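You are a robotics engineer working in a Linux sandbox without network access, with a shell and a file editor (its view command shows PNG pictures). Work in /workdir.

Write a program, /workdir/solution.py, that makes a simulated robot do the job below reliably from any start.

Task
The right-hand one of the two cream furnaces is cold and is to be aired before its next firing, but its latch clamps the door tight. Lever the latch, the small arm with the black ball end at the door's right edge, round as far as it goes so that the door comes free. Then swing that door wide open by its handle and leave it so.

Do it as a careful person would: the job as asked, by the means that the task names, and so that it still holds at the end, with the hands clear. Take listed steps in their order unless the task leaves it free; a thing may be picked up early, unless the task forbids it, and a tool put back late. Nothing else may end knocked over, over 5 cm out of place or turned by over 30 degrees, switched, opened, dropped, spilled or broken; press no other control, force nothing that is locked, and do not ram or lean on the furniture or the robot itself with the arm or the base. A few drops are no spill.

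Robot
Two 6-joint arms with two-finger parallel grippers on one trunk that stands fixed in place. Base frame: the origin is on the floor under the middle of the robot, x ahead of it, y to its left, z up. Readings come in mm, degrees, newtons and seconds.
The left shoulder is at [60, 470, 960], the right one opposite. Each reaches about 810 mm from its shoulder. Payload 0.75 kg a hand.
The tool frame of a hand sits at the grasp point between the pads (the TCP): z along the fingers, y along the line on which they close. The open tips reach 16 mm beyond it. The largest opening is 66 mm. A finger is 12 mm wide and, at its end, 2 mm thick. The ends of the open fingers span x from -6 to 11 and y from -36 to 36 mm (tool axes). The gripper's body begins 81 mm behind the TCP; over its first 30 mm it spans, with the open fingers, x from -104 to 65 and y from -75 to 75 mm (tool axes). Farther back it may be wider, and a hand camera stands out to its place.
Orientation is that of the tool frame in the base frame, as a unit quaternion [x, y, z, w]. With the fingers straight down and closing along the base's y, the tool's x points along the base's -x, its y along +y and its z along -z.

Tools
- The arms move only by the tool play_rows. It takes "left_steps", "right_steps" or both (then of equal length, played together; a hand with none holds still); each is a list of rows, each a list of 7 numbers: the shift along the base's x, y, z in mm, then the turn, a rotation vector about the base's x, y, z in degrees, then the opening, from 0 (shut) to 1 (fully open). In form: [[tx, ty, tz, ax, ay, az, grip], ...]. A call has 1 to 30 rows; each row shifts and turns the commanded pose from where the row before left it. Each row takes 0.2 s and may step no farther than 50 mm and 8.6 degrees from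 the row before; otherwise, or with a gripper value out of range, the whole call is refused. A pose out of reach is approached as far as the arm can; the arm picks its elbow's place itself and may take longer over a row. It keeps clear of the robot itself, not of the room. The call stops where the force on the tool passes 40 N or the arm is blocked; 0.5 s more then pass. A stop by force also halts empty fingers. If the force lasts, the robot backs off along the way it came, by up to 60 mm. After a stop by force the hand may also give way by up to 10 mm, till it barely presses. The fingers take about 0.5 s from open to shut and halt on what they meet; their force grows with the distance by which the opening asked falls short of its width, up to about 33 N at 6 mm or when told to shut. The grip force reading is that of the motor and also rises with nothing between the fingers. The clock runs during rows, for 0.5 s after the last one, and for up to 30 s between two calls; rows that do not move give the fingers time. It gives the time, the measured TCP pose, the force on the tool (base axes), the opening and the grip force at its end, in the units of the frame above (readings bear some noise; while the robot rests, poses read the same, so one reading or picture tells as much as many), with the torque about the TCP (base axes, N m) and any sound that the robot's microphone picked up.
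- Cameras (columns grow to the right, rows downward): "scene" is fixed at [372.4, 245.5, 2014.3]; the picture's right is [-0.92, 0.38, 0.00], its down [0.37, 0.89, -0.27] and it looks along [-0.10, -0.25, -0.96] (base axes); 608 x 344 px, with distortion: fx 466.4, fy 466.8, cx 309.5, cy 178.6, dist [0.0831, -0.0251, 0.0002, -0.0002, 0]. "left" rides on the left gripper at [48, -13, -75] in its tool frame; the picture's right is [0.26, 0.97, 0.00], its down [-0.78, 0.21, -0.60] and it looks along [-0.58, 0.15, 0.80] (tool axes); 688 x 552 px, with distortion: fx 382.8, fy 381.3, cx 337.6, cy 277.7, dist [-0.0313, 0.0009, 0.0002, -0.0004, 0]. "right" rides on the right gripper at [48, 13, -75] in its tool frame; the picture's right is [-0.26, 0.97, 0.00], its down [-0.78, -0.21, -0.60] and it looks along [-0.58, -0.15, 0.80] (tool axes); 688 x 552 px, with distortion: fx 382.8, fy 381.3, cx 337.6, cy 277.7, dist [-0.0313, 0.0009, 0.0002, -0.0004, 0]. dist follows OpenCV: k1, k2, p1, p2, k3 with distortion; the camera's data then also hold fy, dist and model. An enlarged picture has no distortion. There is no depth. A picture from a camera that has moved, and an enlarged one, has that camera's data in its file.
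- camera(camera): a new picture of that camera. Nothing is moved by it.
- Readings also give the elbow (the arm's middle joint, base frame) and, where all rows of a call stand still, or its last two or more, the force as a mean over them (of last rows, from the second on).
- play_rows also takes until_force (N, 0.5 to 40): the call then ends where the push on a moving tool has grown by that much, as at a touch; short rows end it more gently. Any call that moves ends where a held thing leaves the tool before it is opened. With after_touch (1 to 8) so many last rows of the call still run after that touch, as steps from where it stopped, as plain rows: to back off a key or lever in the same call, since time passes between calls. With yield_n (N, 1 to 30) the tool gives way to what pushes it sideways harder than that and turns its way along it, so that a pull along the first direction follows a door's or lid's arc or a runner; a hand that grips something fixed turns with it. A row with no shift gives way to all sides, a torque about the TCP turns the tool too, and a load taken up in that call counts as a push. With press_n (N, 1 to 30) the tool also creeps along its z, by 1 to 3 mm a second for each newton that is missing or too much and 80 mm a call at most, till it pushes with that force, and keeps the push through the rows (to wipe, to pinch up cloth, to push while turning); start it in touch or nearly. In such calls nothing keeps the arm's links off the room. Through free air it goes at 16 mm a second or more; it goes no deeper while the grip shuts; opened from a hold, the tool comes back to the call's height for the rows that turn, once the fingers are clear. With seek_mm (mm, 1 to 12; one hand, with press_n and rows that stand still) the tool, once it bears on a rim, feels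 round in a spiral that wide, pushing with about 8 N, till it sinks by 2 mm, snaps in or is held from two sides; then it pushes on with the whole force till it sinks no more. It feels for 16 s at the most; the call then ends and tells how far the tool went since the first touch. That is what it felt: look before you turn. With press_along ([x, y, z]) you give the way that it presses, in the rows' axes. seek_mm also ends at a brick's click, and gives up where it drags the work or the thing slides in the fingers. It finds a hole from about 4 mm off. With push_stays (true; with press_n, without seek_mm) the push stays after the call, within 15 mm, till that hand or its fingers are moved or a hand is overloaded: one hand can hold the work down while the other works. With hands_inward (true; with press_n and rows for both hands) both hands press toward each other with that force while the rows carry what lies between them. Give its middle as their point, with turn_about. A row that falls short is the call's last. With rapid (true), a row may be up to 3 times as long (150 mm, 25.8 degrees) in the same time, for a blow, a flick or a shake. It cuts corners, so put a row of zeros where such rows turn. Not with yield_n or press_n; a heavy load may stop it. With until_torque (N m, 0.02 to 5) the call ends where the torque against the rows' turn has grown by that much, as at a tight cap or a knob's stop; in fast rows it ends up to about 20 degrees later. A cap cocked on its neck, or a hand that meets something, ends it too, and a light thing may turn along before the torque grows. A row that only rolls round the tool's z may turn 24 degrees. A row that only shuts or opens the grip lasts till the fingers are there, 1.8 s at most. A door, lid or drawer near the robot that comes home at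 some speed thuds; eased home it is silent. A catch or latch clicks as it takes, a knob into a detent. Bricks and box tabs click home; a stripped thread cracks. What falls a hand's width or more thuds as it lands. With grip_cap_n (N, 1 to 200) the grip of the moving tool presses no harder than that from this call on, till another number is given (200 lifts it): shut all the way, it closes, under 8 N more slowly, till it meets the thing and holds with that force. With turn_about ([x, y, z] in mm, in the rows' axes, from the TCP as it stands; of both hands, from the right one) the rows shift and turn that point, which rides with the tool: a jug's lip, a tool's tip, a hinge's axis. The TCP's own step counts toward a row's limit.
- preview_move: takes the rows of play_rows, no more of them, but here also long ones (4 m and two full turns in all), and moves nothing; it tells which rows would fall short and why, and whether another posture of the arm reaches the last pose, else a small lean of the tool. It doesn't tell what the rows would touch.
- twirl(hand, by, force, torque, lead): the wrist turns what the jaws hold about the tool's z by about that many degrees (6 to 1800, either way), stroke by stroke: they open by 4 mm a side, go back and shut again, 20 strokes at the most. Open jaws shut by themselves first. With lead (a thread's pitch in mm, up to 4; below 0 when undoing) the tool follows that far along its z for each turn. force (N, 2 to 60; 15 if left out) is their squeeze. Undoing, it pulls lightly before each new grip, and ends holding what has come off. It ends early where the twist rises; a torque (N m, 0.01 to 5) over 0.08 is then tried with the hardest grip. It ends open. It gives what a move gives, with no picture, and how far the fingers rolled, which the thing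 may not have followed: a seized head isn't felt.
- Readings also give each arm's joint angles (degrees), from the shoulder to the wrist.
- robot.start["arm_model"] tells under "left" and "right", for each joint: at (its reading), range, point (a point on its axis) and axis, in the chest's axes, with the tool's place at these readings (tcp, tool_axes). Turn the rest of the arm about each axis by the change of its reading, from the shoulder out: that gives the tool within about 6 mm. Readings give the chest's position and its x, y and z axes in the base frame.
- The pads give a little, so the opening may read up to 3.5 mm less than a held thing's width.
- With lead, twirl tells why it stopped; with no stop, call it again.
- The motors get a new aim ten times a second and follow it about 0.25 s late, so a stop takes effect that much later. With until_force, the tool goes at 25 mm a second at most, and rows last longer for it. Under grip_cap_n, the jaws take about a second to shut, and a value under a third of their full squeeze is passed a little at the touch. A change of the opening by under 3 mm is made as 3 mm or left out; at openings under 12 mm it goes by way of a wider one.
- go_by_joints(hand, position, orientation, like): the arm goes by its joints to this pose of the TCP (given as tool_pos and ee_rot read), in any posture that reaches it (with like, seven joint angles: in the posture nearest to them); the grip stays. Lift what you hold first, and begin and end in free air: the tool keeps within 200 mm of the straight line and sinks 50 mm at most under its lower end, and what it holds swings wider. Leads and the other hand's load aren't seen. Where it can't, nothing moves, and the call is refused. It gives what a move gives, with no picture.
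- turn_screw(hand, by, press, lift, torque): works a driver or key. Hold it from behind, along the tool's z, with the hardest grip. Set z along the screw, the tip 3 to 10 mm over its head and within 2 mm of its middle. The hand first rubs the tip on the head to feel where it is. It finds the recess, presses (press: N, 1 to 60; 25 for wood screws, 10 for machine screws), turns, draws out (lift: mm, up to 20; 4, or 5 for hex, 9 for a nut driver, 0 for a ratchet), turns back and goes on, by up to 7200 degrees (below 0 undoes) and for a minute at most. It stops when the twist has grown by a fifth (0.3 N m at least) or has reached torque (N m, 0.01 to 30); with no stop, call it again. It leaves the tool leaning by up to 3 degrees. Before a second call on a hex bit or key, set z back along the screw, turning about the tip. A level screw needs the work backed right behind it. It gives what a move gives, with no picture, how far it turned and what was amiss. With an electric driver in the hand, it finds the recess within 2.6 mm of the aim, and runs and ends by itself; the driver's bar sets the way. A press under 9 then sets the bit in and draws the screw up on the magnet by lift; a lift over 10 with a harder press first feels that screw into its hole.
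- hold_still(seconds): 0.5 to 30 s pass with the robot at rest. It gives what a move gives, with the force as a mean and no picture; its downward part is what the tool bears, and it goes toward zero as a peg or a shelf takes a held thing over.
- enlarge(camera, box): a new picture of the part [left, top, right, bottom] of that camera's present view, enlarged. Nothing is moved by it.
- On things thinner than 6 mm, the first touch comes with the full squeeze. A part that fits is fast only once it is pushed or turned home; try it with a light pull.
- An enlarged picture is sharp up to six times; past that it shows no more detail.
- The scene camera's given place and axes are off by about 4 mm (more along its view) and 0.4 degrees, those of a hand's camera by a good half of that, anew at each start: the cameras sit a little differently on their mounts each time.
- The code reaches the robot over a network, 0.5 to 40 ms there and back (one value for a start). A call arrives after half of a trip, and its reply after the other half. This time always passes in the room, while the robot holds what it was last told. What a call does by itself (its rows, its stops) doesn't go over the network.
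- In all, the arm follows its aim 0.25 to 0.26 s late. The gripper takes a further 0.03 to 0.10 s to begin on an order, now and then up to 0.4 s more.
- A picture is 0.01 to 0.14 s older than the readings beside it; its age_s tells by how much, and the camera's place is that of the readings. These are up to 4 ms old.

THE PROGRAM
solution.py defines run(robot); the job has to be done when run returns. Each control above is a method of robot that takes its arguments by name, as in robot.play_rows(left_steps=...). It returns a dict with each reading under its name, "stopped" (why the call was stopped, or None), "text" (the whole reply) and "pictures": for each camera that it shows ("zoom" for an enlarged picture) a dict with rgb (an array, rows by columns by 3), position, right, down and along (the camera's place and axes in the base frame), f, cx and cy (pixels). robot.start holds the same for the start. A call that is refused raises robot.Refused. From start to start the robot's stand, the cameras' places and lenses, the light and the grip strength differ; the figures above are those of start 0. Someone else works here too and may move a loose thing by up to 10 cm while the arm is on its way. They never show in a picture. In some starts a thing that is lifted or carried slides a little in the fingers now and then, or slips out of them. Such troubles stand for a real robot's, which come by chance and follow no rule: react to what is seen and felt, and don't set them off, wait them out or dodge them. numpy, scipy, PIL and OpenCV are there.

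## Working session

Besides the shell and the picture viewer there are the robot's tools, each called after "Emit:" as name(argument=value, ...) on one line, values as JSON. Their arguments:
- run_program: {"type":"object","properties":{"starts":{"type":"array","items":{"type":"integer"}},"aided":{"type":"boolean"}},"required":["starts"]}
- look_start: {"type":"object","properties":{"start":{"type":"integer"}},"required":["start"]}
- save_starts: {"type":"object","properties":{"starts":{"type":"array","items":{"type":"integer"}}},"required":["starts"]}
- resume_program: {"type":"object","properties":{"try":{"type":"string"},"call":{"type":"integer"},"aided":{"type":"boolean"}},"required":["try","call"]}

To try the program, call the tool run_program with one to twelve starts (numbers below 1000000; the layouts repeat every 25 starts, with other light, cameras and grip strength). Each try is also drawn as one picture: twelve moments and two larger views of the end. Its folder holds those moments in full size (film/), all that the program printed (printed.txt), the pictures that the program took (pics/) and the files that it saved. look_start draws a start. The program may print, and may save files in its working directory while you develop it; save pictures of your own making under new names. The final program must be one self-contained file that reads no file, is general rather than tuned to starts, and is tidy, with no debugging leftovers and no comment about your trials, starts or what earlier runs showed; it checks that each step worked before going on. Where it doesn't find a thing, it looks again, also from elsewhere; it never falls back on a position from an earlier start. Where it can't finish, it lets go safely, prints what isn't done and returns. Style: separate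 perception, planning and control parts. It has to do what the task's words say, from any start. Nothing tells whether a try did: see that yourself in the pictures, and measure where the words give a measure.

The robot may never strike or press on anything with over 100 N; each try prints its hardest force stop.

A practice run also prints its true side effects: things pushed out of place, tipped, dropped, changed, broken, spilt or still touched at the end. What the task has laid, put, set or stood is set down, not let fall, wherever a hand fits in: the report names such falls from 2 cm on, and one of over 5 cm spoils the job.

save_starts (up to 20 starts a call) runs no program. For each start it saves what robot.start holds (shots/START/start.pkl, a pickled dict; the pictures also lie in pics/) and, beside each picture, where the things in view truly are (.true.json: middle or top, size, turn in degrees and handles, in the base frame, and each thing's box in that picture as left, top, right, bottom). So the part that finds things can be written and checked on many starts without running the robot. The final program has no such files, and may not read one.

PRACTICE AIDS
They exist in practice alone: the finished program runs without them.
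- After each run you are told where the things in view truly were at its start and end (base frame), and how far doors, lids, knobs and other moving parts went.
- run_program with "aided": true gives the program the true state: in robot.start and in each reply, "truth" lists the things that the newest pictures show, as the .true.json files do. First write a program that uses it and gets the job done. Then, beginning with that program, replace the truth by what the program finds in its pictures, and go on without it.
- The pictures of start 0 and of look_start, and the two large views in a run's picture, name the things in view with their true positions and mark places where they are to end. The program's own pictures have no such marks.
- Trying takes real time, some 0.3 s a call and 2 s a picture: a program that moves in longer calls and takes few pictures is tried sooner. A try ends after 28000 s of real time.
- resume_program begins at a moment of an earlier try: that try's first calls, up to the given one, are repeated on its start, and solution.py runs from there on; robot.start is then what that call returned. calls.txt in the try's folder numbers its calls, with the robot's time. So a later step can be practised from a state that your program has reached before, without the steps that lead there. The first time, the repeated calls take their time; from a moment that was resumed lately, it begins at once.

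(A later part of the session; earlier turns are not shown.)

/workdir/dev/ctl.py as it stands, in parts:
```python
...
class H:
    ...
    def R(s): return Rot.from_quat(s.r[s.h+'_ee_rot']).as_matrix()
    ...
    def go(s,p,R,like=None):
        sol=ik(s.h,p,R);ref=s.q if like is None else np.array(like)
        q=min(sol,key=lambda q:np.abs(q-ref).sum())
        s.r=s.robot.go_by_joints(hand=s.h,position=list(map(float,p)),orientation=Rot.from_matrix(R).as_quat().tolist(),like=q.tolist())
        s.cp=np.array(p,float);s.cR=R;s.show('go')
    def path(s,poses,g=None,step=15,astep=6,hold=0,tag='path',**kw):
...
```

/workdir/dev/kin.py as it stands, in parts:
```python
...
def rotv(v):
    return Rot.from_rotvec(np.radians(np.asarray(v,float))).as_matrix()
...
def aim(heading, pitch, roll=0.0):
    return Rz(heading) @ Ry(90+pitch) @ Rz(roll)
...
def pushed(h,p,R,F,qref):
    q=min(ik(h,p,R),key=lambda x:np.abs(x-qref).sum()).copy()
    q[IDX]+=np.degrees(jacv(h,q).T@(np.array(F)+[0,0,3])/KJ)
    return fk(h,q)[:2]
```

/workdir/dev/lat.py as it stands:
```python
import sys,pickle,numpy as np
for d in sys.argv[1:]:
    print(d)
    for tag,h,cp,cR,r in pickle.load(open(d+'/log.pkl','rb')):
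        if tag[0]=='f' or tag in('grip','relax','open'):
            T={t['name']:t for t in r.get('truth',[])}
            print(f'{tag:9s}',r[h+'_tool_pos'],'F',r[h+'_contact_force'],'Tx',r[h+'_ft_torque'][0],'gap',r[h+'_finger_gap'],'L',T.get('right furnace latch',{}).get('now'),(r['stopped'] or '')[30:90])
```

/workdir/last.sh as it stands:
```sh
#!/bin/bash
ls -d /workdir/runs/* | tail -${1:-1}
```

Emit:
run_program(starts=[9,2], aided=true)

```text
start 9: the program ran to its end; ended at 33 s after 30 calls; force stops 6, the hardest at 40 N; side effects: furnace2 latch was not taken as far as it goes; furnace2 door was not taken as far as it goes; picture: runs/008_start9/film.png
truly, at the start (base frame, mm): right furnace latch middle [552.0, -131.0, 1066.0], turned to -0.0 degrees (shut 0.0, open 120.0); right furnace door middle [596.0, 58.0, 1073.0], turned to 0.0 degrees (shut 0.0, open 110.0); left furnace latch middle [552.0, 403.0, 1066.0], turned to -0.0 degrees (shut 0.0, open 120.0); left furnace door middle [596.0, 592.0, 1073.0], turned to 0.0 degrees (shut 0.0, open 110.0)
truly, at the end (base frame, mm): right furnace latch middle [552.0, -134.0, 1077.0], turned to 30.1 degrees (shut 0.0, open 120.0); right furnace door middle [596.0, 58.0, 1073.0], turned to 0.0 degrees (shut 0.0, open 110.0); left furnace latch middle [552.0, 403.0, 1066.0], turned to -0.0 degrees (shut 0.0, open 120.0); left furnace door middle [596.0, 592.0, 1073.0], turned to 0.0 degrees (shut 0.0, open 110.0); right furnace controller power switch middle [683.0, -85.0, 1367.0], turned to 24.0 degrees (shut 0.0, open 24.0); right furnace controller heat dial middle [674.0, 15.0, 1366.0], turned to 0.0 degrees (shut 0.0, open 120.0); right furnace controller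 stop key middle [681.0, 125.0, 1342.0], slid to -0.0 (shut 0.0, open 3.0); left furnace controller heat dial middle [674.0, 549.0, 1366.0], turned to 0.0 degrees (shut 0.0, open 120.0); left furnace controller power switch middle [683.0, 449.0, 1367.0], turned to 24.0 degrees (shut 0.0, open 24.0); right furnace controller start key middle [681.0, 158.0, 1342.0], slid to -0.0 (shut 0.0, open 3.0)
truly, parts that move: right furnace latch turns from 0 (shut) to 120 (open) degrees: -0 at the start, -0 to 30.1 on the way, 30.1 at the end; right furnace door turns from 0 (shut) to 110 (open) degrees: 0 at the start, 0 to 0 on the way, 0 at the end; left furnace latch turns from 0 (shut) to 120 (open) degrees: -0 at the start, -0 to -0 on the way, -0 at the end; left furnace door turns from 0 (shut) to 110 (open) degrees: 0 at the start, 0 to 0 on the way, 0 at the end; right furnace controller power switch turns from 0 (shut) to 24 (open) degrees: 24 at the start, 24 to 24 on the way, 24 at the end; right furnace controller heat dial turns from 0 (shut) to 120 (open) degrees: 0 at the start, 0 to 0 on the way, 0 at the end; right furnace controller stop key slides from 0 (shut) to 3 (open) mm: -0 at the start, -0 to -0 on the way, -0 at the end; left furnace controller heat dial turns from 0 (shut) to 120 (open) degrees: 0 at the start, 0 to 0 on the way, 0 at the end
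0.8 p [ 531.2 -127.6 1076.4] err [ -5.4  42.5 -96.9] rerr [-5.9  8.8  4. ] F [-0.8, -2.9, -2.2] T [-0.06, -0.57, -0.33] gap 30.4 26.0 q [  52.   24.    0.   94. -110.   59.   62.] stopped in row 1 (right hand): the force on the tool passed its limit at 40 N (the reading L 16.5 D 0.0
    a 19.0 rad 25.5 Ft -0.9
f36 a19 t 22.6 p [ 531.6 -128.  1077.8] err [ -7.6  47.8 -94.8] rerr [-6.5  8.4  4.5] F [-0.2, -3.0, -0.4] T [0.21, -0.45, -0.27] gap 30.4 26.1 q [  52.   24.    0.   94. -110.   59.   65.] stopped in row 6 (right hand): the force on the tool passed its limit at 40 N (the reading L 19.9 D 0.0
    a 22.3 rad 25.6 Ft 1.0
f36 a22 t 24.4 p [ 532.  -128.3 1079.4] err [ -9.4  52.  -92.4] rerr [-7.2  8.1  4.9] F [-0.5, 1.3, 0.1] T [0.17, -0.27, -0.06] gap 30.4 26.1 q [  52.   24.    0.   94. -110.   59.   68.] stopped in row 6 (right hand): the force on the tool passed its limit at 40 N (the reading L 22.9 D 0.0
    a 25.8 rad 26.0 Ft -0.6
f36 a26 t 26.1 p [ 532.1 -128.8 1080.1] err [-11.7  56.2 -90.4] rerr [-8.9  7.6  5.4] F [-3.6, -3.3, -0.9] T [0.1, -0.2, 0.02] gap 30.4 26.1 q [  52.   24.    0.   94. -111.   59.   70.] stopped in row 6 (right hand): the force on the tool passed its limit at 40 N (the reading L 24.6 D 0.0
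    a 27.7 rad 25.9 Ft 1.1
f38 a28 t 27.9 p [ 532.5 -129.5 1082. ] err [-12.8  62.2 -93. ] rerr [-7.8  7.9  6. ] F [0.5, 0.6, -0.5] T [0.11, -0.43, -0.24] gap 30.1 26.2 q [  52.   24.    0.   93. -110.   59.   73.] stopped in row 6 (right hand): the force on the tool passed its limit at 40 N (the reading L 28.0 D 0.0
    a 32.1 rad 26.2 Ft -0.8
f38 a32 t 29.5 p [ 532.6 -129.7 1082.9] err [-15.5  67.9 -89.6] rerr [-9.7  7.2  6.5] F [-3.1, -4.3, -1.7] T [0.03, -0.38, -0.24] gap 30.1 25.5 q [  52.   24.    0.   94. -111.   59.   75.] stopped in row 6 (right hand): the force on the tool passed its limit at 40 N (the reading L 30.1 D 0.0
    a 33.9 rad 26.5 Ft 1.5
relax t 30.2 p [ 532.6 -129.6 1082.9] err [ 0.4  0.7 -7.8] rerr [-0.4  0.8  0.1] F [-0.2, -2.2, -2.1] T [0.09, 0.44, 0.46] gap 30.1 25.9 q [  52.   24.    0.   94. -111.   59.   75.]  L 30.1 D 0.0
open t 31.4 p [ 532.7 -130.  1083.8] err [ 0.5  0.3 -6.9] rerr [-0.7  0.6  0. ] F [-1.0, -2.3, -2.1] T [0.06, 0.34, 0.23] gap 66.0 0.1 q [  52.   24.    0.   94. -111.   60.   75.]  L 30.1 D 0.0
path t 32.9 p [ 465.9 -126.2 1081.9] err [ 3.7  4.1 -8.8] rerr [-1.4  0.4  0.1] F [10.4, 15.1, -2.6] T [-0.09, 0.13, 0.37] gap 66.0 0.0 q [  59.   18.    0.  103. -108.   67.   76.]  L 30.1 D 0.0

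start 2: the program ran to its end; ended at 25 s after 26 calls; force stops 1, the hardest at 40 N; side effects: furnace2 latch was not taken as far as it goes; furnace2 door was not taken as far as it goes; picture: runs/008_start2/film.png
truly, at the start (base frame, mm): right furnace latch middle [352.0, -81.0, 1066.0], turned to -0.0 degrees (shut 0.0, open 120.0); right furnace door middle [396.0, 108.0, 1073.0], turned to 0.0 degrees (shut 0.0, open 110.0); left furnace latch middle [352.0, 453.0, 1066.0], turned to -0.0 degrees (shut 0.0, open 120.0); left furnace door middle [396.0, 642.0, 1073.0], turned to 0.0 degrees (shut 0.0, open 110.0)
truly, at the end (base frame, mm): right furnace latch middle [352.0, -82.0, 1072.0], turned to 16.4 degrees (shut 0.0, open 120.0); right furnace door middle [396.0, 108.0, 1073.0], turned to 0.0 degrees (shut 0.0, open 110.0); left furnace latch middle [352.0, 453.0, 1066.0], turned to -0.0 degrees (shut 0.0, open 120.0); left furnace door middle [396.0, 642.0, 1073.0], turned to 0.0 degrees (shut 0.0, open 110.0); right furnace controller start key middle [481.0, 208.0, 1342.0], slid to -0.0 (shut 0.0, open 3.0); right furnace controller stop key middle [481.0, 175.0, 1342.0], slid to -0.0 (shut 0.0, open 3.0); right furnace controller heat dial middle [474.0, 65.0, 1366.0], turned to 0.0 degrees (shut 0.0, open 120.0); left furnace controller middle [644.0, 634.0, 1360.0], turned -90.0 degrees
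truly, parts that move: right furnace latch turns from 0 (shut) to 120 (open) degrees: -0 at the start, -0 to 16.8 on the way, 16.4 at the end; right furnace door turns from 0 (shut) to 110 (open) degrees: 0 at the start, 0 to 0 on the way, 0 at the end; left furnace latch turns from 0 (shut) to 120 (open) degrees: -0 at the start, -0 to -0 on the way, -0 at the end; left furnace door turns from 0 (shut) to 110 (open) degrees: 0 at the start, 0 to 0 on the way, 0 at the end; right furnace controller start key slides from 0 (shut) to 3 (open) mm: -0 at the start, -0 to -0 on the way, -0 at the end; right furnace controller stop key slides from 0 (shut) to 3 (open) mm: -0 at the start, -0 to -0 on the way, -0 at the end; right furnace controller heat dial turns from 0 (shut) to 120 (open) degrees: 0 at the start, 0 to 0 on the way, 0 at the end
1065.6] err [  0.1   1.2 -49.6] rerr [-6.2  4.6 -0.9] F [-5.5, -9.7, -25.3] T [-0.31, 0.26, 0.49] gap 24.5 28.7 q [ 80.  18.   0. 105. -94.  83.  40.]  L 1.2 D 0.0
    a -4.8 rad 22.5 Ft -24.8
f26 a-5 t 16.7 p [ 328.8  -79.4 1065.6] err [  0.2   2.  -54.2] rerr [-6.7  5.  -0.9] F [-5.7, -7.5, -28.5] T [-0.27, 0.43, 0.33] gap 24.5 29.3 q [ 80.  18.   0. 105. -94.  83.  40.]  L 1.5 D 0.0
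    a -4.9 rad 22.4 Ft -28.0
f28 a-5 t 17.4 p [ 328.8  -79.3 1065.9] err [  0.3   3.  -58.3] rerr [-7.1  5.4 -0.8] F [-4.2, -4.8, -31.0] T [-0.22, 0.52, 0.31] gap 24.5 28.6 q [ 80.  18.   0. 105. -94.  83.  40.]  L 1.5 D 0.0
    a -4.1 rad 22.5 Ft -30.7
f30 a-4 t 18.1 p [ 328.7  -80.8 1068.1] err [  0.    2.9 -60.9] rerr [-7.5  5.4 -1.3] F [-5.3, -12.8, -34.4] T [-0.33, -0.23, 0.6] gap 23.4 29.1 q [ 80.  18.   0. 104. -94.  84.  41.]  L 7.5 D 0.0
    a 1.6 rad 20.9 Ft -33.4
f30 a2 t 18.8 p [ 328.8  -81.  1068.8] err [ -2.1   6.8 -62.3] rerr [-8.1  5.3 -0.6] F [-9.0, 0.6, -32.7] T [-0.33, 0.52, 0.37] gap 23.0 29.3 q [ 80.  18.   0. 104. -94.  84.  46.]  L 12.7 D 0.0
    a 3.6 rad 20.7 Ft -32.3
f33 a4 t 19.6 p [ 328.8  -81.1 1069. ] err [ -3.    9.5 -67.1] rerr [-8.6  5.6 -0.3] F [-8.6, 2.7, -36.8] T [-0.32, 0.51, 0.35] gap 22.7 29.1 q [ 80.  18.   0. 104. -94.  84.  48.]  L 14.5 D 0.0
    a 4.2 rad 20.7 Ft -36.6
f36 a4 t 20.4 p [ 329.   -84.9 1068. ] err [ -3.2   7.6 -72.6] rerr [-8.8  6.5 -1. ] F [-7.1, -4.0, -1.5] T [0.08, 0.05, 0.73] gap 18.7 24.6 q [ 80.  18.   0. 104. -94.  84.  48.] stopped in row 1 (right hand): the force on the tool passed its limit at 40 N (the reading L 16.8 D 0.0
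    a 1.7 rad 16.8 Ft -0.6
f38 a2 t 21.5 p [ 328.   -91.4 1065.4] err [ -3.3   0.5 -78.9] rerr [-6.7  7.4 -2.6] F [-2.4, -0.1, -0.2] T [0.08, 0.11, 0.52] gap 0.0 22.6 q [ 80.  18.   0. 105. -92.  85.  48.] stopped in row 2 (right hand): the held thing left the tool; the commanded pose is now the L 16.5 D 0.0
    a -11.5 rad 10.5 Ft -0.2
relax t 22.2 p [ 327.9  -91.4 1065.5] err [-0.1  0.2 -4.9] rerr [-0.4  0.5 -0.1] F [-2.1, 1.1, -2.8] T [0.05, 0.13, 0.17] gap 0.0 22.6 q [ 80.  18.   0. 105. -92.  85.  48.]  L 16.4 D 0.0
open t 23.5 p [ 328.1  -91.  1066.2] err [ 0.1  0.6 -4.2] rerr [-0.5  0.4  0.1] F [0.5, -2.8, -2.2] T [0.02, 0.23, 0.18] gap 65.9 0.0 q [ 80.  18.   0. 105. -93.  85.  48.]  L 16.4 D 0.0
path t 25.1 p [ 259.4  -86.5 1064.3] err [ 1.4  5.1 -6.1] rerr [-1.2 -0.1  0.1] F [1.9, 16.1, -6.2] T [-0.02, 0.08, 0.38] gap 65.9 0.0 q [ 90.  18.   0. 106. -88.  94.  48.]  L 16.4 D 0.0
```

```bash
cd /workdir; python dev/lat.py $(./last.sh 2)
```

```text
/workdir/runs/008_start2
grip      [329.1, -74.7, 1067.5] F [-3.1, 2.7, 4.3] Tx 0.06 gap 27.0 L -0.0 
f3 a0     [329.2, -77.5, 1064.1] F [-3.8, -4.7, -5.5] Tx -0.37 gap 25.6 L 0.7 
f6 a-8    [329.2, -79.2, 1065.1] F [-5.1, -8.3, -3.8] Tx 0.22 gap 24.5 L 0.7 
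f8 a-6    [329.1, -79.4, 1065.3] F [-6.7, -15.4, -8.1] Tx -0.21 gap 24.5 L 0.7 
f10 a-6   [329.0, -79.4, 1065.4] F [-6.3, -13.2, -11.8] Tx -0.42 gap 24.5 L 0.8 
f13 a-5   [329.0, -79.4, 1065.4] F [-5.8, -11.4, -14.4] Tx -0.38 gap 24.5 L 1.0 
f16 a-5   [328.9, -79.4, 1065.4] F [-5.1, -7.3, -17.1] Tx -0.33 gap 24.5 L 1.0 
f18 a-5   [328.9, -79.3, 1065.5] F [-6.5, -12.5, -22.0] Tx -0.27 gap 24.5 L 1.1 
f20 a-5   [328.9, -79.3, 1065.5] F [-6.1, -9.8, -23.3] Tx -0.28 gap 24.5 L 1.2 
f23 a-5   [328.8, -79.3, 1065.6] F [-5.5, -9.7, -25.3] Tx -0.31 gap 24.5 L 1.2 
f26 a-5   [328.8, -79.4, 1065.6] F [-5.7, -7.5, -28.5] Tx -0.27 gap 24.5 L 1.5 
f28 a-5   [328.8, -79.3, 1065.9] F [-4.2, -4.8, -31.0] Tx -0.22 gap 24.5 L 1.5 
f30 a-4   [328.7, -80.8, 1068.1] F [-5.3, -12.8, -34.4] Tx -0.33 gap 23.4 L 7.5 
f30 a2    [328.8, -81.0, 1068.8] F [-9.0, 0.6, -32.7] Tx -0.33 gap 23.0 L 12.7 
f33 a4    [328.8, -81.1, 1069.0] F [-8.6, 2.7, -36.8] Tx -0.32 gap 22.7 L 14.5 
f36 a4    [329.0, -84.9, 1068.0] F [-7.1, -4.0, -1.5] Tx 0.08 gap 18.7 L 16.8  the force on the tool passed its limit at 40 N (the reading
f38 a2    [328.0, -91.4, 1065.4] F [-2.4, -0.1, -0.2] Tx 0.08 gap 0.0 L 16.5  the held thing left the tool; the commanded pose is now the
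relax     [327.9, -91.4, 1065.5] F [-2.1, 1.1, -2.8] Tx 0.05 gap 0.0 L 16.4 
open      [328.1, -91.0, 1066.2] F [0.5, -2.8, -2.2] Tx 0.02 gap 65.9 L 16.4 
/workdir/runs/008_start9
grip      [529.9, -124.7, 1068.1] F [-8.9, -9.2, 2.1] Tx -0.08 gap 31.2 L 0.0 
f3 a0     [530.8, -125.9, 1068.4] F [-4.3, -8.7, -1.6] Tx -0.56 gap 30.8 L 0.1 
f6 a1     [530.9, -126.0, 1068.6] F [-8.4, -12.3, -7.4] Tx -0.51 gap 30.8 L 0.5 
f8 a1     [530.9, -126.1, 1068.6] F [-6.7, -10.3, -8.5] Tx -0.44 gap 30.6 L 0.8 
f10 a1    [530.9, -126.1, 1068.8] F [-8.0, -10.0, -11.3] Tx -0.29 gap 30.6 L 1.2 
f13 a2    [530.9, -126.0, 1068.8] F [-9.8, -8.2, -15.2] Tx -0.32 gap 30.6 L 1.4 
f16 a2    [530.9, -126.2, 1069.6] F [-12.0, -13.3, -18.8] Tx -0.18 gap 30.6 L 2.4 
f18 a3    [531.1, -126.2, 1069.9] F [-9.1, -5.3, -19.2] Tx -0.12 gap 30.6 L 4.0 
f20 a4    [531.1, -126.2, 1070.2] F [-8.3, -2.1, -21.4] Tx 0.05 gap 30.6 L 4.7 
f23 a5    [531.0, -126.3, 1070.9] F [-10.7, -5.8, -26.5] Tx -0.1 gap 30.6 L 5.7 
f26 a6    [531.0, -126.3, 1072.0] F [-7.5, 0.7, -28.0] Tx 0.13 gap 30.6 L 7.8 
f28 a9    [531.1, -126.7, 1072.8] F [-3.5, 7.6, -31.0] Tx 0.17 gap 30.6 L 9.9 
f30 a11   [531.3, -126.8, 1073.5] F [-10.1, 5.0, -34.3] Tx -0.03 gap 30.6 L 11.6 
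f33 a12   [531.1, -127.2, 1074.6] F [-6.6, 10.1, -34.8] Tx 0.28 gap 30.6 L 13.7 
f36 a15   [531.2, -127.6, 1076.4] F [-0.8, -2.9, -2.2] Tx -0.06 gap 30.4 L 16.5  the force on the tool passed its limit at 40 N (the reading
f36 a19   [531.6, -128.0, 1077.8] F [-0.2, -3.0, -0.4] Tx 0.21 gap 30.4 L 19.9  the force on the tool passed its limit at 40 N (the reading
f36 a22   [532.0, -128.3, 1079.4] F [-0.5, 1.3, 0.1] Tx 0.17 gap 30.4 L 22.9  the force on the tool passed its limit at 40 N (the reading
f36 a26   [532.1, -128.8, 1080.1] F [-3.6, -3.3, -0.9] Tx 0.1 gap 30.4 L 24.6  the force on the tool passed its limit at 40 N (the reading
f38 a28   [532.5, -129.5, 1082.0] F [0.5, 0.6, -0.5] Tx 0.11 gap 30.1 L 28.0  the force on the tool passed its limit at 40 N (the reading
f38 a32   [532.6, -129.7, 1082.9] F [-3.1, -4.3, -1.7] Tx 0.03 gap 30.1 L 30.1  the force on the tool passed its limit at 40 N (the reading
relax     [532.6, -129.6, 1082.9] F [-0.2, -2.2, -2.1] Tx 0.09 gap 30.1 L 30.1 
open      [532.7, -130.0, 1083.8] F [-1.0, -2.3, -2.1] Tx 0.06 gap 66.0 L 30.1 
```

```bash
cd /workdir && cat > dev/vis.py <<'E'
import cv2
from scipy.ndimage import map_coordinates
BALL_R=16.0
def unit(v): 
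    v=np.asarray(v,float);return v/np.linalg.norm(v,axis=-1,keepdims=True)
class View:
    def __init__(s,pic):
        s.p=np.array(pic['position'],float);s.R=Rot.from_matrix(np.array([pic['right'],pic['down'],pic['along']]).T).as_matrix()
        s.K=np.array([[pic['f'],0,pic['cx']],[0,pic.get('fy',pic['f']),pic['cy']],[0,0,1.]])
        rgb=np.ascontiguousarray(pic['rgb'])
        if 'dist' in pic: rgb=cv2.undistort(rgb,s.K,np.array(pic['dist'],float))
        s.rgb=rgb;s.gray=cv2.GaussianBlur(rgb.astype(np.float32).mean(2),(0,0),0.8)
    def project(s,c):
        h=np.asarray(c)@s.K.T;return h[...,:2]/h[...,2:]
    def rays(s,px):
        return unit(np.concatenate([(px-s.K[:2,2])/np.diag(s.K)[:2],np.ones(px.shape[:-1]+(1,))],-1))
def refine_ball(v,c,spread=0.6):
    for sp in (spread,0.2):
        d=unit(c);al=np.arcsin(BALL_R/np.linalg.norm(c));e1=unit(np.cross(d,[0,1,0]));e2=np.cross(d,e1)
        ph=np.linspace(0,2*np.pi,72,endpoint=False);k=np.linspace(1-sp,1+sp,61)
        rays=d*np.cos(al*k)[None,:,None]+(np.cos(ph)[:,None]*e1+np.sin(ph)[:,None]*e2)[:,None,:]*np.sin(al*k)[None,:,None]
        px=v.project(rays);I=map_coordinates(v.gray,[px[...,1],px[...,0]],order=1,mode='nearest')
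        g=np.gradient(I,axis=1);j=g.argmax(1);u=rays[np.arange(72),j]
        rng=np.random.default_rng(0);best=None
        for _ in range(150):
            try: n=np.linalg.solve(u[rng.choice(72,3,replace=False)],np.ones(3))
            except np.linalg.LinAlgError: continue
            if np.linalg.norm(n)<=1: continue
            e=np.abs(np.arccos(np.clip(u@unit(n),-1,1))-np.arccos(1/np.linalg.norm(n)))*v.K[0,0]
            inl=e<max(0.8,0.025*al*v.K[0,0])
            if best is None or inl.sum()>best.sum(): best=inl
        n=np.linalg.lstsq(u[best],np.ones(best.sum()),rcond=None)[0]
        c=unit(n)*BALL_R/np.sqrt(1-1/(n@n))
    return c,best.mean()
def blob_ball(v,c):
    px=v.project(c);r=BALL_R/np.linalg.norm(c)*v.K[0,0]
    k=np.zeros((int(3*r)|1,)*2,np.float32);yy,xx=np.indices(k.shape)-k.shape[0]//2;rr=np.hypot(xx,yy)
    k[(rr<1.4*r)&(rr>1.1*r)]=1;k/=k.sum();m=rr<0.9*r;k[m]=-1/m.sum()
    s=cv2.filter2D(v.gray,-1,k);yy,xx=np.indices(s.shape);s[np.hypot(xx-px[0],yy-px[1])>1.6*r]=-1e9
    y,x=np.unravel_index(s.argmax(),s.shape)
    return refine_ball(v,v.rays(np.array([x,y],float))*np.linalg.norm(c),0.4)
E
cat > dev/ex2.py <<'E'
def see(robot,r,ball):
    v=View(robot.camera(camera='right')['pictures']['right'])
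    c,q=blob_ball(v,v.R.T@(ball-v.p));b=v.p+v.R@c
    print('ball',b,round(q,2),'tool',r.R.T@(b-r.p));return b
def latch(robot,r,ball):
    R0=aim(0,0,-90)
    r.go(ball+[-130,-100,30],aim(20,50))
    r.go(ball+[-70,0,0],R0,like=[52,23,0,96,-110,58,35])
    b=see(robot,r,ball)
    r.path([(r.cp+b+[-30,0,0]-r.p,r.cR)])
    b=see(robot,r,b)
    r.path([(r.cp+b-r.p,r.cR)])
    for i in range(4):
        b=see(robot,r,b);e=b+[2,0,0]-r.p
        if abs(e[1])<1.5 and abs(e[0])<3 and abs(e[2])<3: break
        r.path([(r.cp+e*0.9,r.cR)])
    r.path([],g=0,hold=4,tag='grip')
    b=see(robot,r,b)
    p0=r.p;c=p0-[0,27,0];f=10;Rg=r.R
    def roll(): return np.degrees(Rot.from_matrix(r.R@Rg.T).as_rotvec()[0])
    a=0;stall=0
    for it in range(30):
        at=a+10
        t=rotv([at-3,0,0])@[0,0,1]
        p=c+rotv([at-3,0,0])@[0,27,0];p[0]=r.p[0]
        r.path([pushed('right',p,rotv([roll()+12,0,0])@Rg,f*t,r.q)],tag=f'f{f:.0f} a{a:.0f} r{roll():.0f}',step=20)
        d=r.p-c;an=np.degrees(np.arctan2(d[2],d[1]))
        if an-a<5: f+=3;stall+=1
        else: stall=0
        if an-a>12: f-=2.5
        a=an
        if a>100 and stall>=2 or f>36: break
    r.path([pushed('right',r.p,r.R,[0,0,0],r.q)],tag='relax')
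    b=see(robot,r,r.p)
    r.path([],g=1,hold=2,tag='open')
    r.path([(r.cp+[-70,0,0],r.cR)])
def run(robot):
    T={t['name']:t for t in robot.start['truth']}
    ball=np.array(T['right furnace latch']['handles'][0])
    r=H(robot,'right')
    latch(robot,r,ball)
    robot.camera(camera='right')
E
cat > dev/quiet.py <<'E'
import builtins
_out=open('out.txt','w')
def print(*a,**k):
    builtins.print(*a,**k,file=_out);_out.flush()
E
cat dev/kin.py dev/quiet.py dev/vis.py dev/ctl.py dev/ex2.py > solution.py
```

```text
(no output)
```

Emit:
run_program(starts=[9,2], aided=true)

```text
start 9: the program ran to its end; ended at 27 s after 30 calls; force stops 0; side effects: furnace2 door was not taken as far as it goes; picture: runs/009_start9/film.png
truly, at the start (base frame, mm): right furnace latch middle [552.0, -131.0, 1066.0], turned to -0.0 degrees (shut 0.0, open 120.0); right furnace door middle [596.0, 58.0, 1073.0], turned to 0.0 degrees (shut 0.0, open 110.0); left furnace latch middle [552.0, 403.0, 1066.0], turned to -0.0 degrees (shut 0.0, open 120.0); left furnace door middle [596.0, 592.0, 1073.0], turned to 0.0 degrees (shut 0.0, open 110.0)
truly, at the end (base frame, mm): right furnace latch middle [552.0, -161.0, 1086.0], turned to 111.5 degrees (shut 0.0, open 120.0); right furnace door middle [596.0, 58.0, 1073.0], turned to 0.0 degrees (shut 0.0, open 110.0); left furnace latch middle [552.0, 403.0, 1066.0], turned to -0.0 degrees (shut 0.0, open 120.0); left furnace door middle [596.0, 592.0, 1073.0], turned to 0.0 degrees (shut 0.0, open 110.0)
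truly, parts that move: right furnace latch turns from 0 (shut) to 120 (open) degrees: -0 at the start, -0 to 111.5 on the way, 111.5 at the end; right furnace door turns from 0 (shut) to 110 (open) degrees: 0 at the start, 0 to 0 on the way, 0 at the end; left furnace latch turns from 0 (shut) to 120 (open) degrees: -0 at the start, -0 to -0 on the way, -0 at the end; left furnace door turns from 0 (shut) to 110 (open) degrees: 0 at the start, 0 to 0 on the way, 0 at the end; right furnace controller power switch turns from 0 (shut) to 24 (open) degrees: 24 at the start, 24 to 24 on the way, 24 at the end; left furnace controller heat dial turns from 0 (shut) to 120 (open) degrees: 0 at the start, 0 to 0 on the way, 0 at the end; left furnace controller power switch turns from 0 (shut) to 24 (open) degrees: 24 at the start, 24 to 24 on the way, 24 at the end; right furnace controller stop key slides from 0 (shut) to 3 (open) mm: -0 at the start, -0 to -0 on the way, -0 at the end

start 2: the program ran to its end; ended at 29 s after 36 calls; force stops 0; side effects: furnace2 door was not taken as far as it goes; picture: runs/009_start2/film.png
truly, at the start (base frame, mm): right furnace latch middle [352.0, -81.0, 1066.0], turned to -0.0 degrees (shut 0.0, open 120.0); right furnace door middle [396.0, 108.0, 1073.0], turned to 0.0 degrees (shut 0.0, open 110.0); left furnace latch middle [352.0, 453.0, 1066.0], turned to -0.0 degrees (shut 0.0, open 120.0); left furnace door middle [396.0, 642.0, 1073.0], turned to 0.0 degrees (shut 0.0, open 110.0)
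truly, at the end (base frame, mm): right furnace latch middle [352.0, -113.0, 1085.0], turned to 118.8 degrees (shut 0.0, open 120.0); right furnace door middle [396.0, 108.0, 1073.0], turned to 0.0 degrees (shut 0.0, open 110.0); left furnace latch middle [352.0, 453.0, 1066.0], turned to -0.0 degrees (shut 0.0, open 120.0); left furnace door middle [396.0, 642.0, 1073.0], turned to 0.0 degrees (shut 0.0, open 110.0); right furnace controller power switch middle [483.0, -35.0, 1367.0], turned to 24.0 degrees (shut 0.0, open 24.0)
truly, parts that move: right furnace latch turns from 0 (shut) to 120 (open) degrees: -0 at the start, -0 to 120 on the way, 118.8 at the end; right furnace door turns from 0 (shut) to 110 (open) degrees: 0 at the start, 0 to 0 on the way, 0 at the end; left furnace latch turns from 0 (shut) to 120 (open) degrees: -0 at the start, -0 to -0 on the way, -0 at the end; left furnace door turns from 0 (shut) to 110 (open) degrees: 0 at the start, 0 to 0 on the way, 0 at the end; left furnace controller power switch turns from 0 (shut) to 24 (open) degrees: 24 at the start, 24 to 24 on the way, 24 at the end; left furnace controller heat dial turns from 0 (shut) to 120 (open) degrees: 0 at the start, 0 to 0 on the way, 0 at the end; right furnace controller start key slides from 0 (shut) to 3 (open) mm: -0 at the start, -0 to -0 on the way, -0 at the end; right furnace controller power switch turns from 0 (shut) to 24 (open) degrees: 24 at the start, 24 to 24 on the way, 24 at the end
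```

```bash
cd /workdir; python dev/lat.py $(./last.sh 2); for d in $(./last.sh 2); do grep ball $d/out.txt; done
```

```text
/workdir/runs/009_start2
grip      [314.0, -65.3, 1069.3] F [-0.7, 5.8, 1.1] Tx 0.0 gap 31.0 L -0.0 
f10 a0 r0 [314.1, -65.3, 1070.4] F [0.2, -3.1, -8.6] Tx -0.39 gap 30.6 L 4.3 
f13 a2 r9 [314.7, -65.2, 1073.1] F [-1.0, -3.1, -13.0] Tx -0.33 gap 30.6 L 11.9 
f13 a8 r19 [314.7, -65.4, 1074.8] F [-0.6, 5.3, -11.1] Tx -0.44 gap 30.6 L 17.3 
f16 a12 r28 [315.0, -66.2, 1077.9] F [-0.5, 10.0, -12.8] Tx -0.34 gap 30.6 L 25.6 
f16 a18 r38 [315.4, -67.5, 1081.2] F [-0.1, 13.3, -12.0] Tx -0.37 gap 30.2 L 34.7 
f16 a26 r48 [315.5, -69.5, 1084.2] F [-1.6, 22.1, -9.5] Tx -0.32 gap 30.2 L 43.7 
f16 a33 r58 [316.1, -71.7, 1087.0] F [-3.1, 19.4, -10.4] Tx -0.32 gap 30.2 L 52.3 
f16 a41 r68 [316.3, -74.8, 1089.5] F [-4.2, 25.8, -7.6] Tx -0.29 gap 30.2 L 61.3 
f16 a49 r78 [316.6, -78.2, 1091.3] F [-4.4, 22.7, -7.0] Tx -0.35 gap 30.2 L 70.9 
f16 a57 r88 [316.6, -81.8, 1092.7] F [-7.3, 23.5, -6.3] Tx -0.3 gap 30.2 L 81.0 
f16 a66 r98 [317.0, -85.8, 1092.9] F [-4.9, 24.9, -2.3] Tx -0.25 gap 30.2 L 91.0 
f16 a75 r109 [317.2, -90.0, 1092.9] F [-5.2, 24.2, -1.8] Tx -0.26 gap 30.2 L 101.1 
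f16 a84 r119 [317.4, -94.4, 1092.0] F [-3.4, 27.9, 1.0] Tx -0.07 gap 30.2 L 111.6 
f16 a95 r129 [317.8, -97.2, 1090.4] F [-1.6, 31.5, 4.8] Tx -0.42 gap 30.2 L 120.0 
f16 a103 r138 [317.9, -97.9, 1091.4] F [-1.7, 28.7, 4.6] Tx -0.45 gap 30.2 L 120.0 
f19 a104 r143 [317.9, -98.0, 1091.4] F [-2.8, 24.7, 3.5] Tx -0.46 gap 30.2 L 120.0 
relax     [318.3, -97.1, 1091.6] F [-2.1, -15.2, -5.1] Tx 0.35 gap 30.2 L 118.9 
open      [317.7, -94.9, 1094.2] F [-0.2, -9.7, -0.4] Tx 0.03 gap 65.9 L 118.8 
/workdir/runs/009_start9
grip      [526.4, -127.0, 1068.1] F [-12.5, -14.1, 1.6] Tx 0.01 gap 33.0 L -0.0 
f10 a0 r0 [527.0, -127.3, 1069.5] F [-7.6, -8.8, -11.0] Tx -0.47 gap 33.0 L 3.1 
f13 a3 r10 [527.7, -127.9, 1071.7] F [-0.6, 2.4, -12.7] Tx -0.34 gap 32.8 L 8.1 
f16 a8 r19 [528.7, -128.1, 1073.1] F [-1.2, 2.6, -18.5] Tx -0.45 gap 32.1 L 11.5 
f19 a11 r29 [529.1, -128.9, 1076.0] F [-2.1, 7.5, -18.0] Tx -0.22 gap 31.7 L 18.4 
f19 a17 r39 [530.5, -130.2, 1078.6] F [-0.5, 9.9, -19.4] Tx -0.36 gap 31.0 L 25.1 
f19 a24 r48 [530.8, -132.0, 1082.3] F [-5.4, 9.2, -17.1] Tx -0.42 gap 30.8 L 34.0 
f19 a33 r58 [531.3, -134.7, 1085.8] F [-4.6, 17.5, -14.8] Tx -0.31 gap 30.6 L 43.3 
f19 a43 r68 [532.1, -137.7, 1088.6] F [-2.2, 25.2, -11.2] Tx -0.33 gap 30.4 L 51.6 
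f19 a52 r79 [532.6, -141.3, 1091.4] F [-0.9, 30.2, -7.9] Tx -0.14 gap 30.4 L 61.2 
f19 a61 r89 [532.9, -145.6, 1093.2] F [-3.7, 27.5, -6.2] Tx -0.32 gap 30.1 L 70.9 
f19 a71 r99 [533.1, -150.3, 1094.3] F [-1.5, 30.2, -1.5] Tx -0.14 gap 30.1 L 81.4 
f19 a82 r110 [533.0, -155.7, 1094.8] F [-0.2, 31.0, 1.3] Tx -0.08 gap 30.1 L 92.0 
f19 a94 r121 [533.1, -160.7, 1094.1] F [-2.3, 28.8, 5.5] Tx -0.01 gap 30.1 L 103.1 
f19 a104 r132 [533.6, -164.3, 1092.9] F [-8.7, 19.0, 6.9] Tx -0.38 gap 30.1 L 110.9 
f19 a113 r140 [533.6, -164.3, 1092.9] F [-10.2, 16.1, 6.2] Tx -0.43 gap 30.1 L 110.9 
f22 a113 r140 [533.6, -164.6, 1092.9] F [-11.6, 17.2, 6.7] Tx -0.33 gap 30.1 L 111.3 
relax     [533.7, -165.1, 1093.8] F [-13.6, -15.9, -5.9] Tx 0.32 gap 30.1 L 111.5 
open      [534.7, -164.2, 1098.2] F [-8.1, -10.2, -1.0] Tx 0.16 gap 66.0 L 111.5 
ball [ 309.6  -61.9 1068.6] 0.94 tool [-16.9  -8.7  52.1]
ball [ 311.   -63.5 1069.9] 0.97 tool [ 1.3 -1.9 34.1]
ball [ 311.4  -65.8 1069. ] 0.96 tool [2.8 0.1 0.1]
ball [ 311.2  -65.9 1069.1] 0.99 tool [ 2.6  0.1 -2.4]
ball [ 311.2  -65.6 1069.1] 0.93 tool [ 1.9 -0.9 -2.6]
ball [ 310.9  -65.4 1068.7] 0.99 tool [ 0.4 -2.9 -2.8]
ball [ 311.2  -65.8 1068.4] 0.74 tool [ 0.5  0.9 -2.8]
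ball [ 311.9  -94.1 1089.3] 0.72 tool [ 3.7  0.5 -6.5]
ball [ 525.  -127.6 1065.3] 0.93 tool [ 0.3 -3.1 67.9]
ball [ 525.5 -127.6 1064.5] 0.97 tool [-0.7 -5.1 34.2]
ball [ 525.7 -127.9 1064. ] 0.96 tool [0.3 0.3 0.5]
ball [ 525.9 -127.9 1064. ] 0.82 tool [ 0.8  4.1 -0.5]
ball [ 525.8 -160.5 1094.9] 0.79 tool [ 2.2  3.9 -8. ]
```

```bash
cd /workdir && cat > dev/ex3.py <<'E'
def run(robot):
    T={t['name']:t for t in robot.start['truth']}
    ball=np.array(T['right furnace latch']['handles'][0])
    r=H(robot,'right');l=H(robot,'left');V=[]
    def look(h,p,R,like=None):
        try: h.go(np.array(p,float),R,like)
        except (robot.Refused,ValueError) as e: print('refused',p,e);return
        V.append((h.h,h.q,h.p,h.R,robot.camera(camera=h.h)['pictures'][h.h]))
    look(l,[170,600,1160],aim(20,85))
    look(r,[150,-330,1160],aim(40,75))
    look(r,[190,-290,1110],aim(-45,20,-90))
    look(r,[190,-270,1110],aim(0,20,-90))
    look(r,ball+[-120,-30,-10],aim(0,10,-90),[52,23,0,96,70,-58,-145])
    look(r,ball+[-70,0,0],aim(0,0,-90))
    look(r,ball+[-70,0,0],aim(0,0,-90),[52,23,0,96,-110,58,35])
    look(r,ball+[-70,-40,20],aim(0,0,30))
    look(r,ball+[-70,30,-60],aim(10,20,0))
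    look(r,ball+[-130,60,-40],aim(20,40,0))
    look(r,[190,-290,1110],aim(20,40,0))
    look(l,[170,330,1160],aim(-40,75))
    look(l,[190,280,1110],aim(0,20,90))
    look(l,[190,200,1080],aim(-20,15,90))
    look(l,[190,100,1030],aim(-30,25,0))
    look(l,[170,200,1030],aim(-30,30,0))
    look(l,ball+[-130,120,-40],aim(-30,20,0))
    pickle.dump((ball,V),open('views.pkl','wb'))
E
cat dev/kin.py dev/quiet.py dev/vis.py dev/ctl.py dev/ex3.py > solution.py
```

```text
(no output)
```

Emit:
run_program(starts=[2,3,5,7], aided=true)

```text
start 2: the program ran to its end; ended at 34 s after 34 calls; force stops 0; side effects: furnace2 latch was not taken as far as it goes; furnace2 door was not taken as far as it goes; picture: runs/010_start2/film.png
truly, at the start (base frame, mm): right furnace latch middle [352.0, -81.0, 1066.0], turned to -0.0 degrees (shut 0.0, open 120.0); right furnace door middle [396.0, 108.0, 1073.0], turned to 0.0 degrees (shut 0.0, open 110.0); left furnace latch middle [352.0, 453.0, 1066.0], turned to -0.0 degrees (shut 0.0, open 120.0); left furnace door middle [396.0, 642.0, 1073.0], turned to 0.0 degrees (shut 0.0, open 110.0)
truly, at the end (base frame, mm): right furnace latch middle [352.0, -81.0, 1066.0], turned to -0.0 degrees (shut 0.0, open 120.0); right furnace door middle [396.0, 108.0, 1073.0], turned to 0.0 degrees (shut 0.0, open 110.0); left furnace latch middle [352.0, 453.0, 1066.0], turned to -0.0 degrees (shut 0.0, open 120.0); right furnace controller heat dial middle [474.0, 65.0, 1366.0], turned to 0.0 degrees (shut 0.0, open 120.0); right furnace controller stop key middle [481.0, 175.0, 1342.0], slid to -0.0 (shut 0.0, open 3.0)
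truly, parts that move: right furnace latch turns from 0 (shut) to 120 (open) degrees: -0 at the start, -0 to -0 on the way, -0 at the end; right furnace door turns from 0 (shut) to 110 (open) degrees: 0 at the start, 0 to 0 on the way, 0 at the end; left furnace latch turns from 0 (shut) to 120 (open) degrees: -0 at the start, -0 to -0 on the way, -0 at the end; left furnace door turns from 0 (shut) to 110 (open) degrees: 0 at the start, 0 to 0 on the way, 0 at the end; left furnace controller heat dial turns from 0 (shut) to 120 (open) degrees: 0 at the start, 0 to 0 on the way, 0 at the end; left furnace controller power switch turns from 0 (shut) to 24 (open) degrees: 24 at the start, 24 to 24 on the way, 24 at the end; right furnace controller power switch turns from 0 (shut) to 24 (open) degrees: 24 at the start, 24 to 24 on the way, 24 at the end; right furnace controller heat dial turns from 0 (shut) to 120 (open) degrees: 0 at the start, 0 to 0 on the way, 0 at the end

start 3: the program ran to its end; ended at 35 s after 34 calls; force stops 0; side effects: furnace2 latch was not taken as far as it goes; furnace2 door was not taken as far as it goes; picture: runs/010_start3/film.png
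truly, at the start (base frame, mm): right furnace latch middle [552.0, -131.0, 1066.0], turned to -0.0 degrees (shut 0.0, open 120.0); right furnace door middle [596.0, 58.0, 1073.0], turned to 0.0 degrees (shut 0.0, open 110.0); left furnace latch middle [552.0, 403.0, 1066.0], turned to -0.0 degrees (shut 0.0, open 120.0); left furnace door middle [596.0, 592.0, 1073.0], turned to 0.0 degrees (shut 0.0, open 110.0); left furnace controller heat dial middle [674.0, 549.0, 1366.0], turned to 0.0 degrees (shut 0.0, open 120.0); left furnace controller power switch middle [683.0, 449.0, 1367.0], turned to 24.0 degrees (shut 0.0, open 24.0)
truly, at the end (base frame, mm): right furnace latch middle [552.0, -131.0, 1066.0], turned to -0.0 degrees (shut 0.0, open 120.0); right furnace door middle [596.0, 58.0, 1073.0], turned to 0.0 degrees (shut 0.0, open 110.0); left furnace latch middle [552.0, 403.0, 1066.0], turned to -0.0 degrees (shut 0.0, open 120.0)
truly, parts that move: right furnace latch turns from 0 (shut) to 120 (open) degrees: -0 at the start, -0 to -0 on the way, -0 at the end; right furnace door turns from 0 (shut) to 110 (open) degrees: 0 at the start, 0 to 0 on the way, 0 at the end; left furnace latch turns from 0 (shut) to 120 (open) degrees: -0 at the start, -0 to -0 on the way, -0 at the end; left furnace door turns from 0 (shut) to 110 (open) degrees: 0 at the start, 0 to 0 on the way, 0 at the end; left furnace controller heat dial turns from 0 (shut) to 120 (open) degrees: 0 at the start, 0 to 0 on the way, 0 at the end; left furnace controller power switch turns from 0 (shut) to 24 (open) degrees: 24 at the start, 24 to 24 on the way, 24 at the end; right furnace controller power switch turns from 0 (shut) to 24 (open) degrees: 24 at the start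, 24 to 24 on the way, 24 at the end; right furnace controller stop key slides from 0 (shut) to 3 (open) mm: -0 at the start, -0 to -0 on the way, -0 at the end

start 5: the program ran to its end; ended at 35 s after 34 calls; force stops 0; side effects: furnace2 latch was not taken as far as it goes; furnace2 door was not taken as far as it goes; picture: runs/010_start5/film.png
truly, at the start (base frame, mm): right furnace latch middle [552.0, -181.0, 1066.0], turned to -0.0 degrees (shut 0.0, open 120.0); right furnace door middle [596.0, 8.0, 1073.0], turned to 0.0 degrees (shut 0.0, open 110.0); left furnace latch middle [552.0, 353.0, 1066.0], turned to -0.0 degrees (shut 0.0, open 120.0); left furnace door middle [596.0, 542.0, 1073.0], turned to 0.0 degrees (shut 0.0, open 110.0); left furnace controller power switch middle [683.0, 399.0, 1367.0], turned to 24.0 degrees (shut 0.0, open 24.0)
truly, at the end (base frame, mm): right furnace latch middle [552.0, -181.0, 1066.0], turned to -0.0 degrees (shut 0.0, open 120.0); right furnace door middle [596.0, 8.0, 1073.0], turned to 0.0 degrees (shut 0.0, open 110.0); left furnace latch middle [552.0, 353.0, 1066.0], turned to -0.0 degrees (shut 0.0, open 120.0); right furnace controller heat dial middle [674.0, -35.0, 1366.0], turned to 0.0 degrees (shut 0.0, open 120.0); right furnace controller stop key middle [681.0, 75.0, 1342.0], slid to -0.0 (shut 0.0, open 3.0)
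truly, parts that move: right furnace latch turns from 0 (shut) to 120 (open) degrees: -0 at the start, -0 to -0 on the way, -0 at the end; right furnace door turns from 0 (shut) to 110 (open) degrees: 0 at the start, 0 to 0 on the way, 0 at the end; left furnace latch turns from 0 (shut) to 120 (open) degrees: -0 at the start, -0 to -0 on the way, -0 at the end; left furnace door turns from 0 (shut) to 110 (open) degrees: 0 at the start, 0 to 0 on the way, 0 at the end; left furnace controller power switch turns from 0 (shut) to 24 (open) degrees: 24 at the start, 24 to 24 on the way, 24 at the end; right furnace controller power switch turns from 0 (shut) to 24 (open) degrees: 24 at the start, 24 to 24 on the way, 24 at the end; right furnace controller stop key slides from 0 (shut) to 3 (open) mm: -0 at the start, -0 to -0 on the way, -0 at the end; right furnace controller heat dial turns from 0 (shut) to 120 (open) degrees: 0 at the start, 0 to 0 on the way, 0 at the end

start 7: the program ran to its end; ended at 33 s after 34 calls; force stops 0; side effects: furnace2 latch was not taken as far as it goes; furnace2 door was not taken as far as it goes; picture: runs/010_start7/film.png
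truly, at the start (base frame, mm): right furnace latch middle [502.0, -131.0, 1066.0], turned to -0.0 degrees (shut 0.0, open 120.0); right furnace door middle [546.0, 58.0, 1073.0], turned to 0.0 degrees (shut 0.0, open 110.0); left furnace latch middle [502.0, 403.0, 1066.0], turned to -0.0 degrees (shut 0.0, open 120.0); left furnace door middle [546.0, 592.0, 1073.0], turned to 0.0 degrees (shut 0.0, open 110.0)
truly, at the end (base frame, mm): right furnace latch middle [502.0, -131.0, 1066.0], turned to -0.0 degrees (shut 0.0, open 120.0); right furnace door middle [546.0, 58.0, 1073.0], turned to 0.0 degrees (shut 0.0, open 110.0); left furnace latch middle [502.0, 403.0, 1066.0], turned to -0.0 degrees (shut 0.0, open 120.0); right furnace controller heat dial middle [624.0, 15.0, 1366.0], turned to 0.0 degrees (shut 0.0, open 120.0); right furnace controller stop key middle [631.0, 125.0, 1342.0], slid to -0.0 (shut 0.0, open 3.0); right furnace controller start key middle [631.0, 158.0, 1342.0], slid to -0.0 (shut 0.0, open 3.0); right furnace controller power switch middle [633.0, -85.0, 1367.0], turned to 24.0 degrees (shut 0.0, open 24.0)
truly, parts that move: right furnace latch turns from 0 (shut) to 120 (open) degrees: -0 at the start, -0 to -0 on the way, -0 at the end; right furnace door turns from 0 (shut) to 110 (open) degrees: 0 at the start, 0 to 0 on the way, 0 at the end; left furnace latch turns from 0 (shut) to 120 (open) degrees: -0 at the start, -0 to -0 on the way, -0 at the end; left furnace door turns from 0 (shut) to 110 (open) degrees: 0 at the start, 0 to 0 on the way, 0 at the end; right furnace controller power switch turns from 0 (shut) to 24 (open) degrees: 24 at the start, 24 to 24 on the way, 24 at the end; right furnace controller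 heat dial turns from 0 (shut) to 120 (open) degrees: 0 at the start, 0 to 0 on the way, 0 at the end; right furnace controller stop key slides from 0 (shut) to 3 (open) mm: -0 at the start, -0 to -0 on the way, -0 at the end; right furnace controller start key slides from 0 (shut) to 3 (open) mm: -0 at the start, -0 to -0 on the way, -0 at the end
```

```bash
cd /workdir; for d in $(./last.sh 4); do grep -c . $d/out.txt; grep -E 'refused|stopped' $d/out.txt; done; python - <<'E'
import pickle,cv2,numpy as np,glob
d=sorted(glob.glob('/workdir/runs/*_start5'))[-1]
b,V=pickle.load(open(d+'/views.pkl','rb'))
ims=[cv2.resize(v[4]['rgb'],(400,321),interpolation=cv2.INTER_AREA) for v in V];ims+=[ims[0]*0]*(20-len(ims))
cv2.imwrite('/tmp/a.png',np.vstack([np.hstack(ims[i:i+5]) for i in range(0,20,5)])[...,::-1])
E
```

```text
17
17
17
17
```

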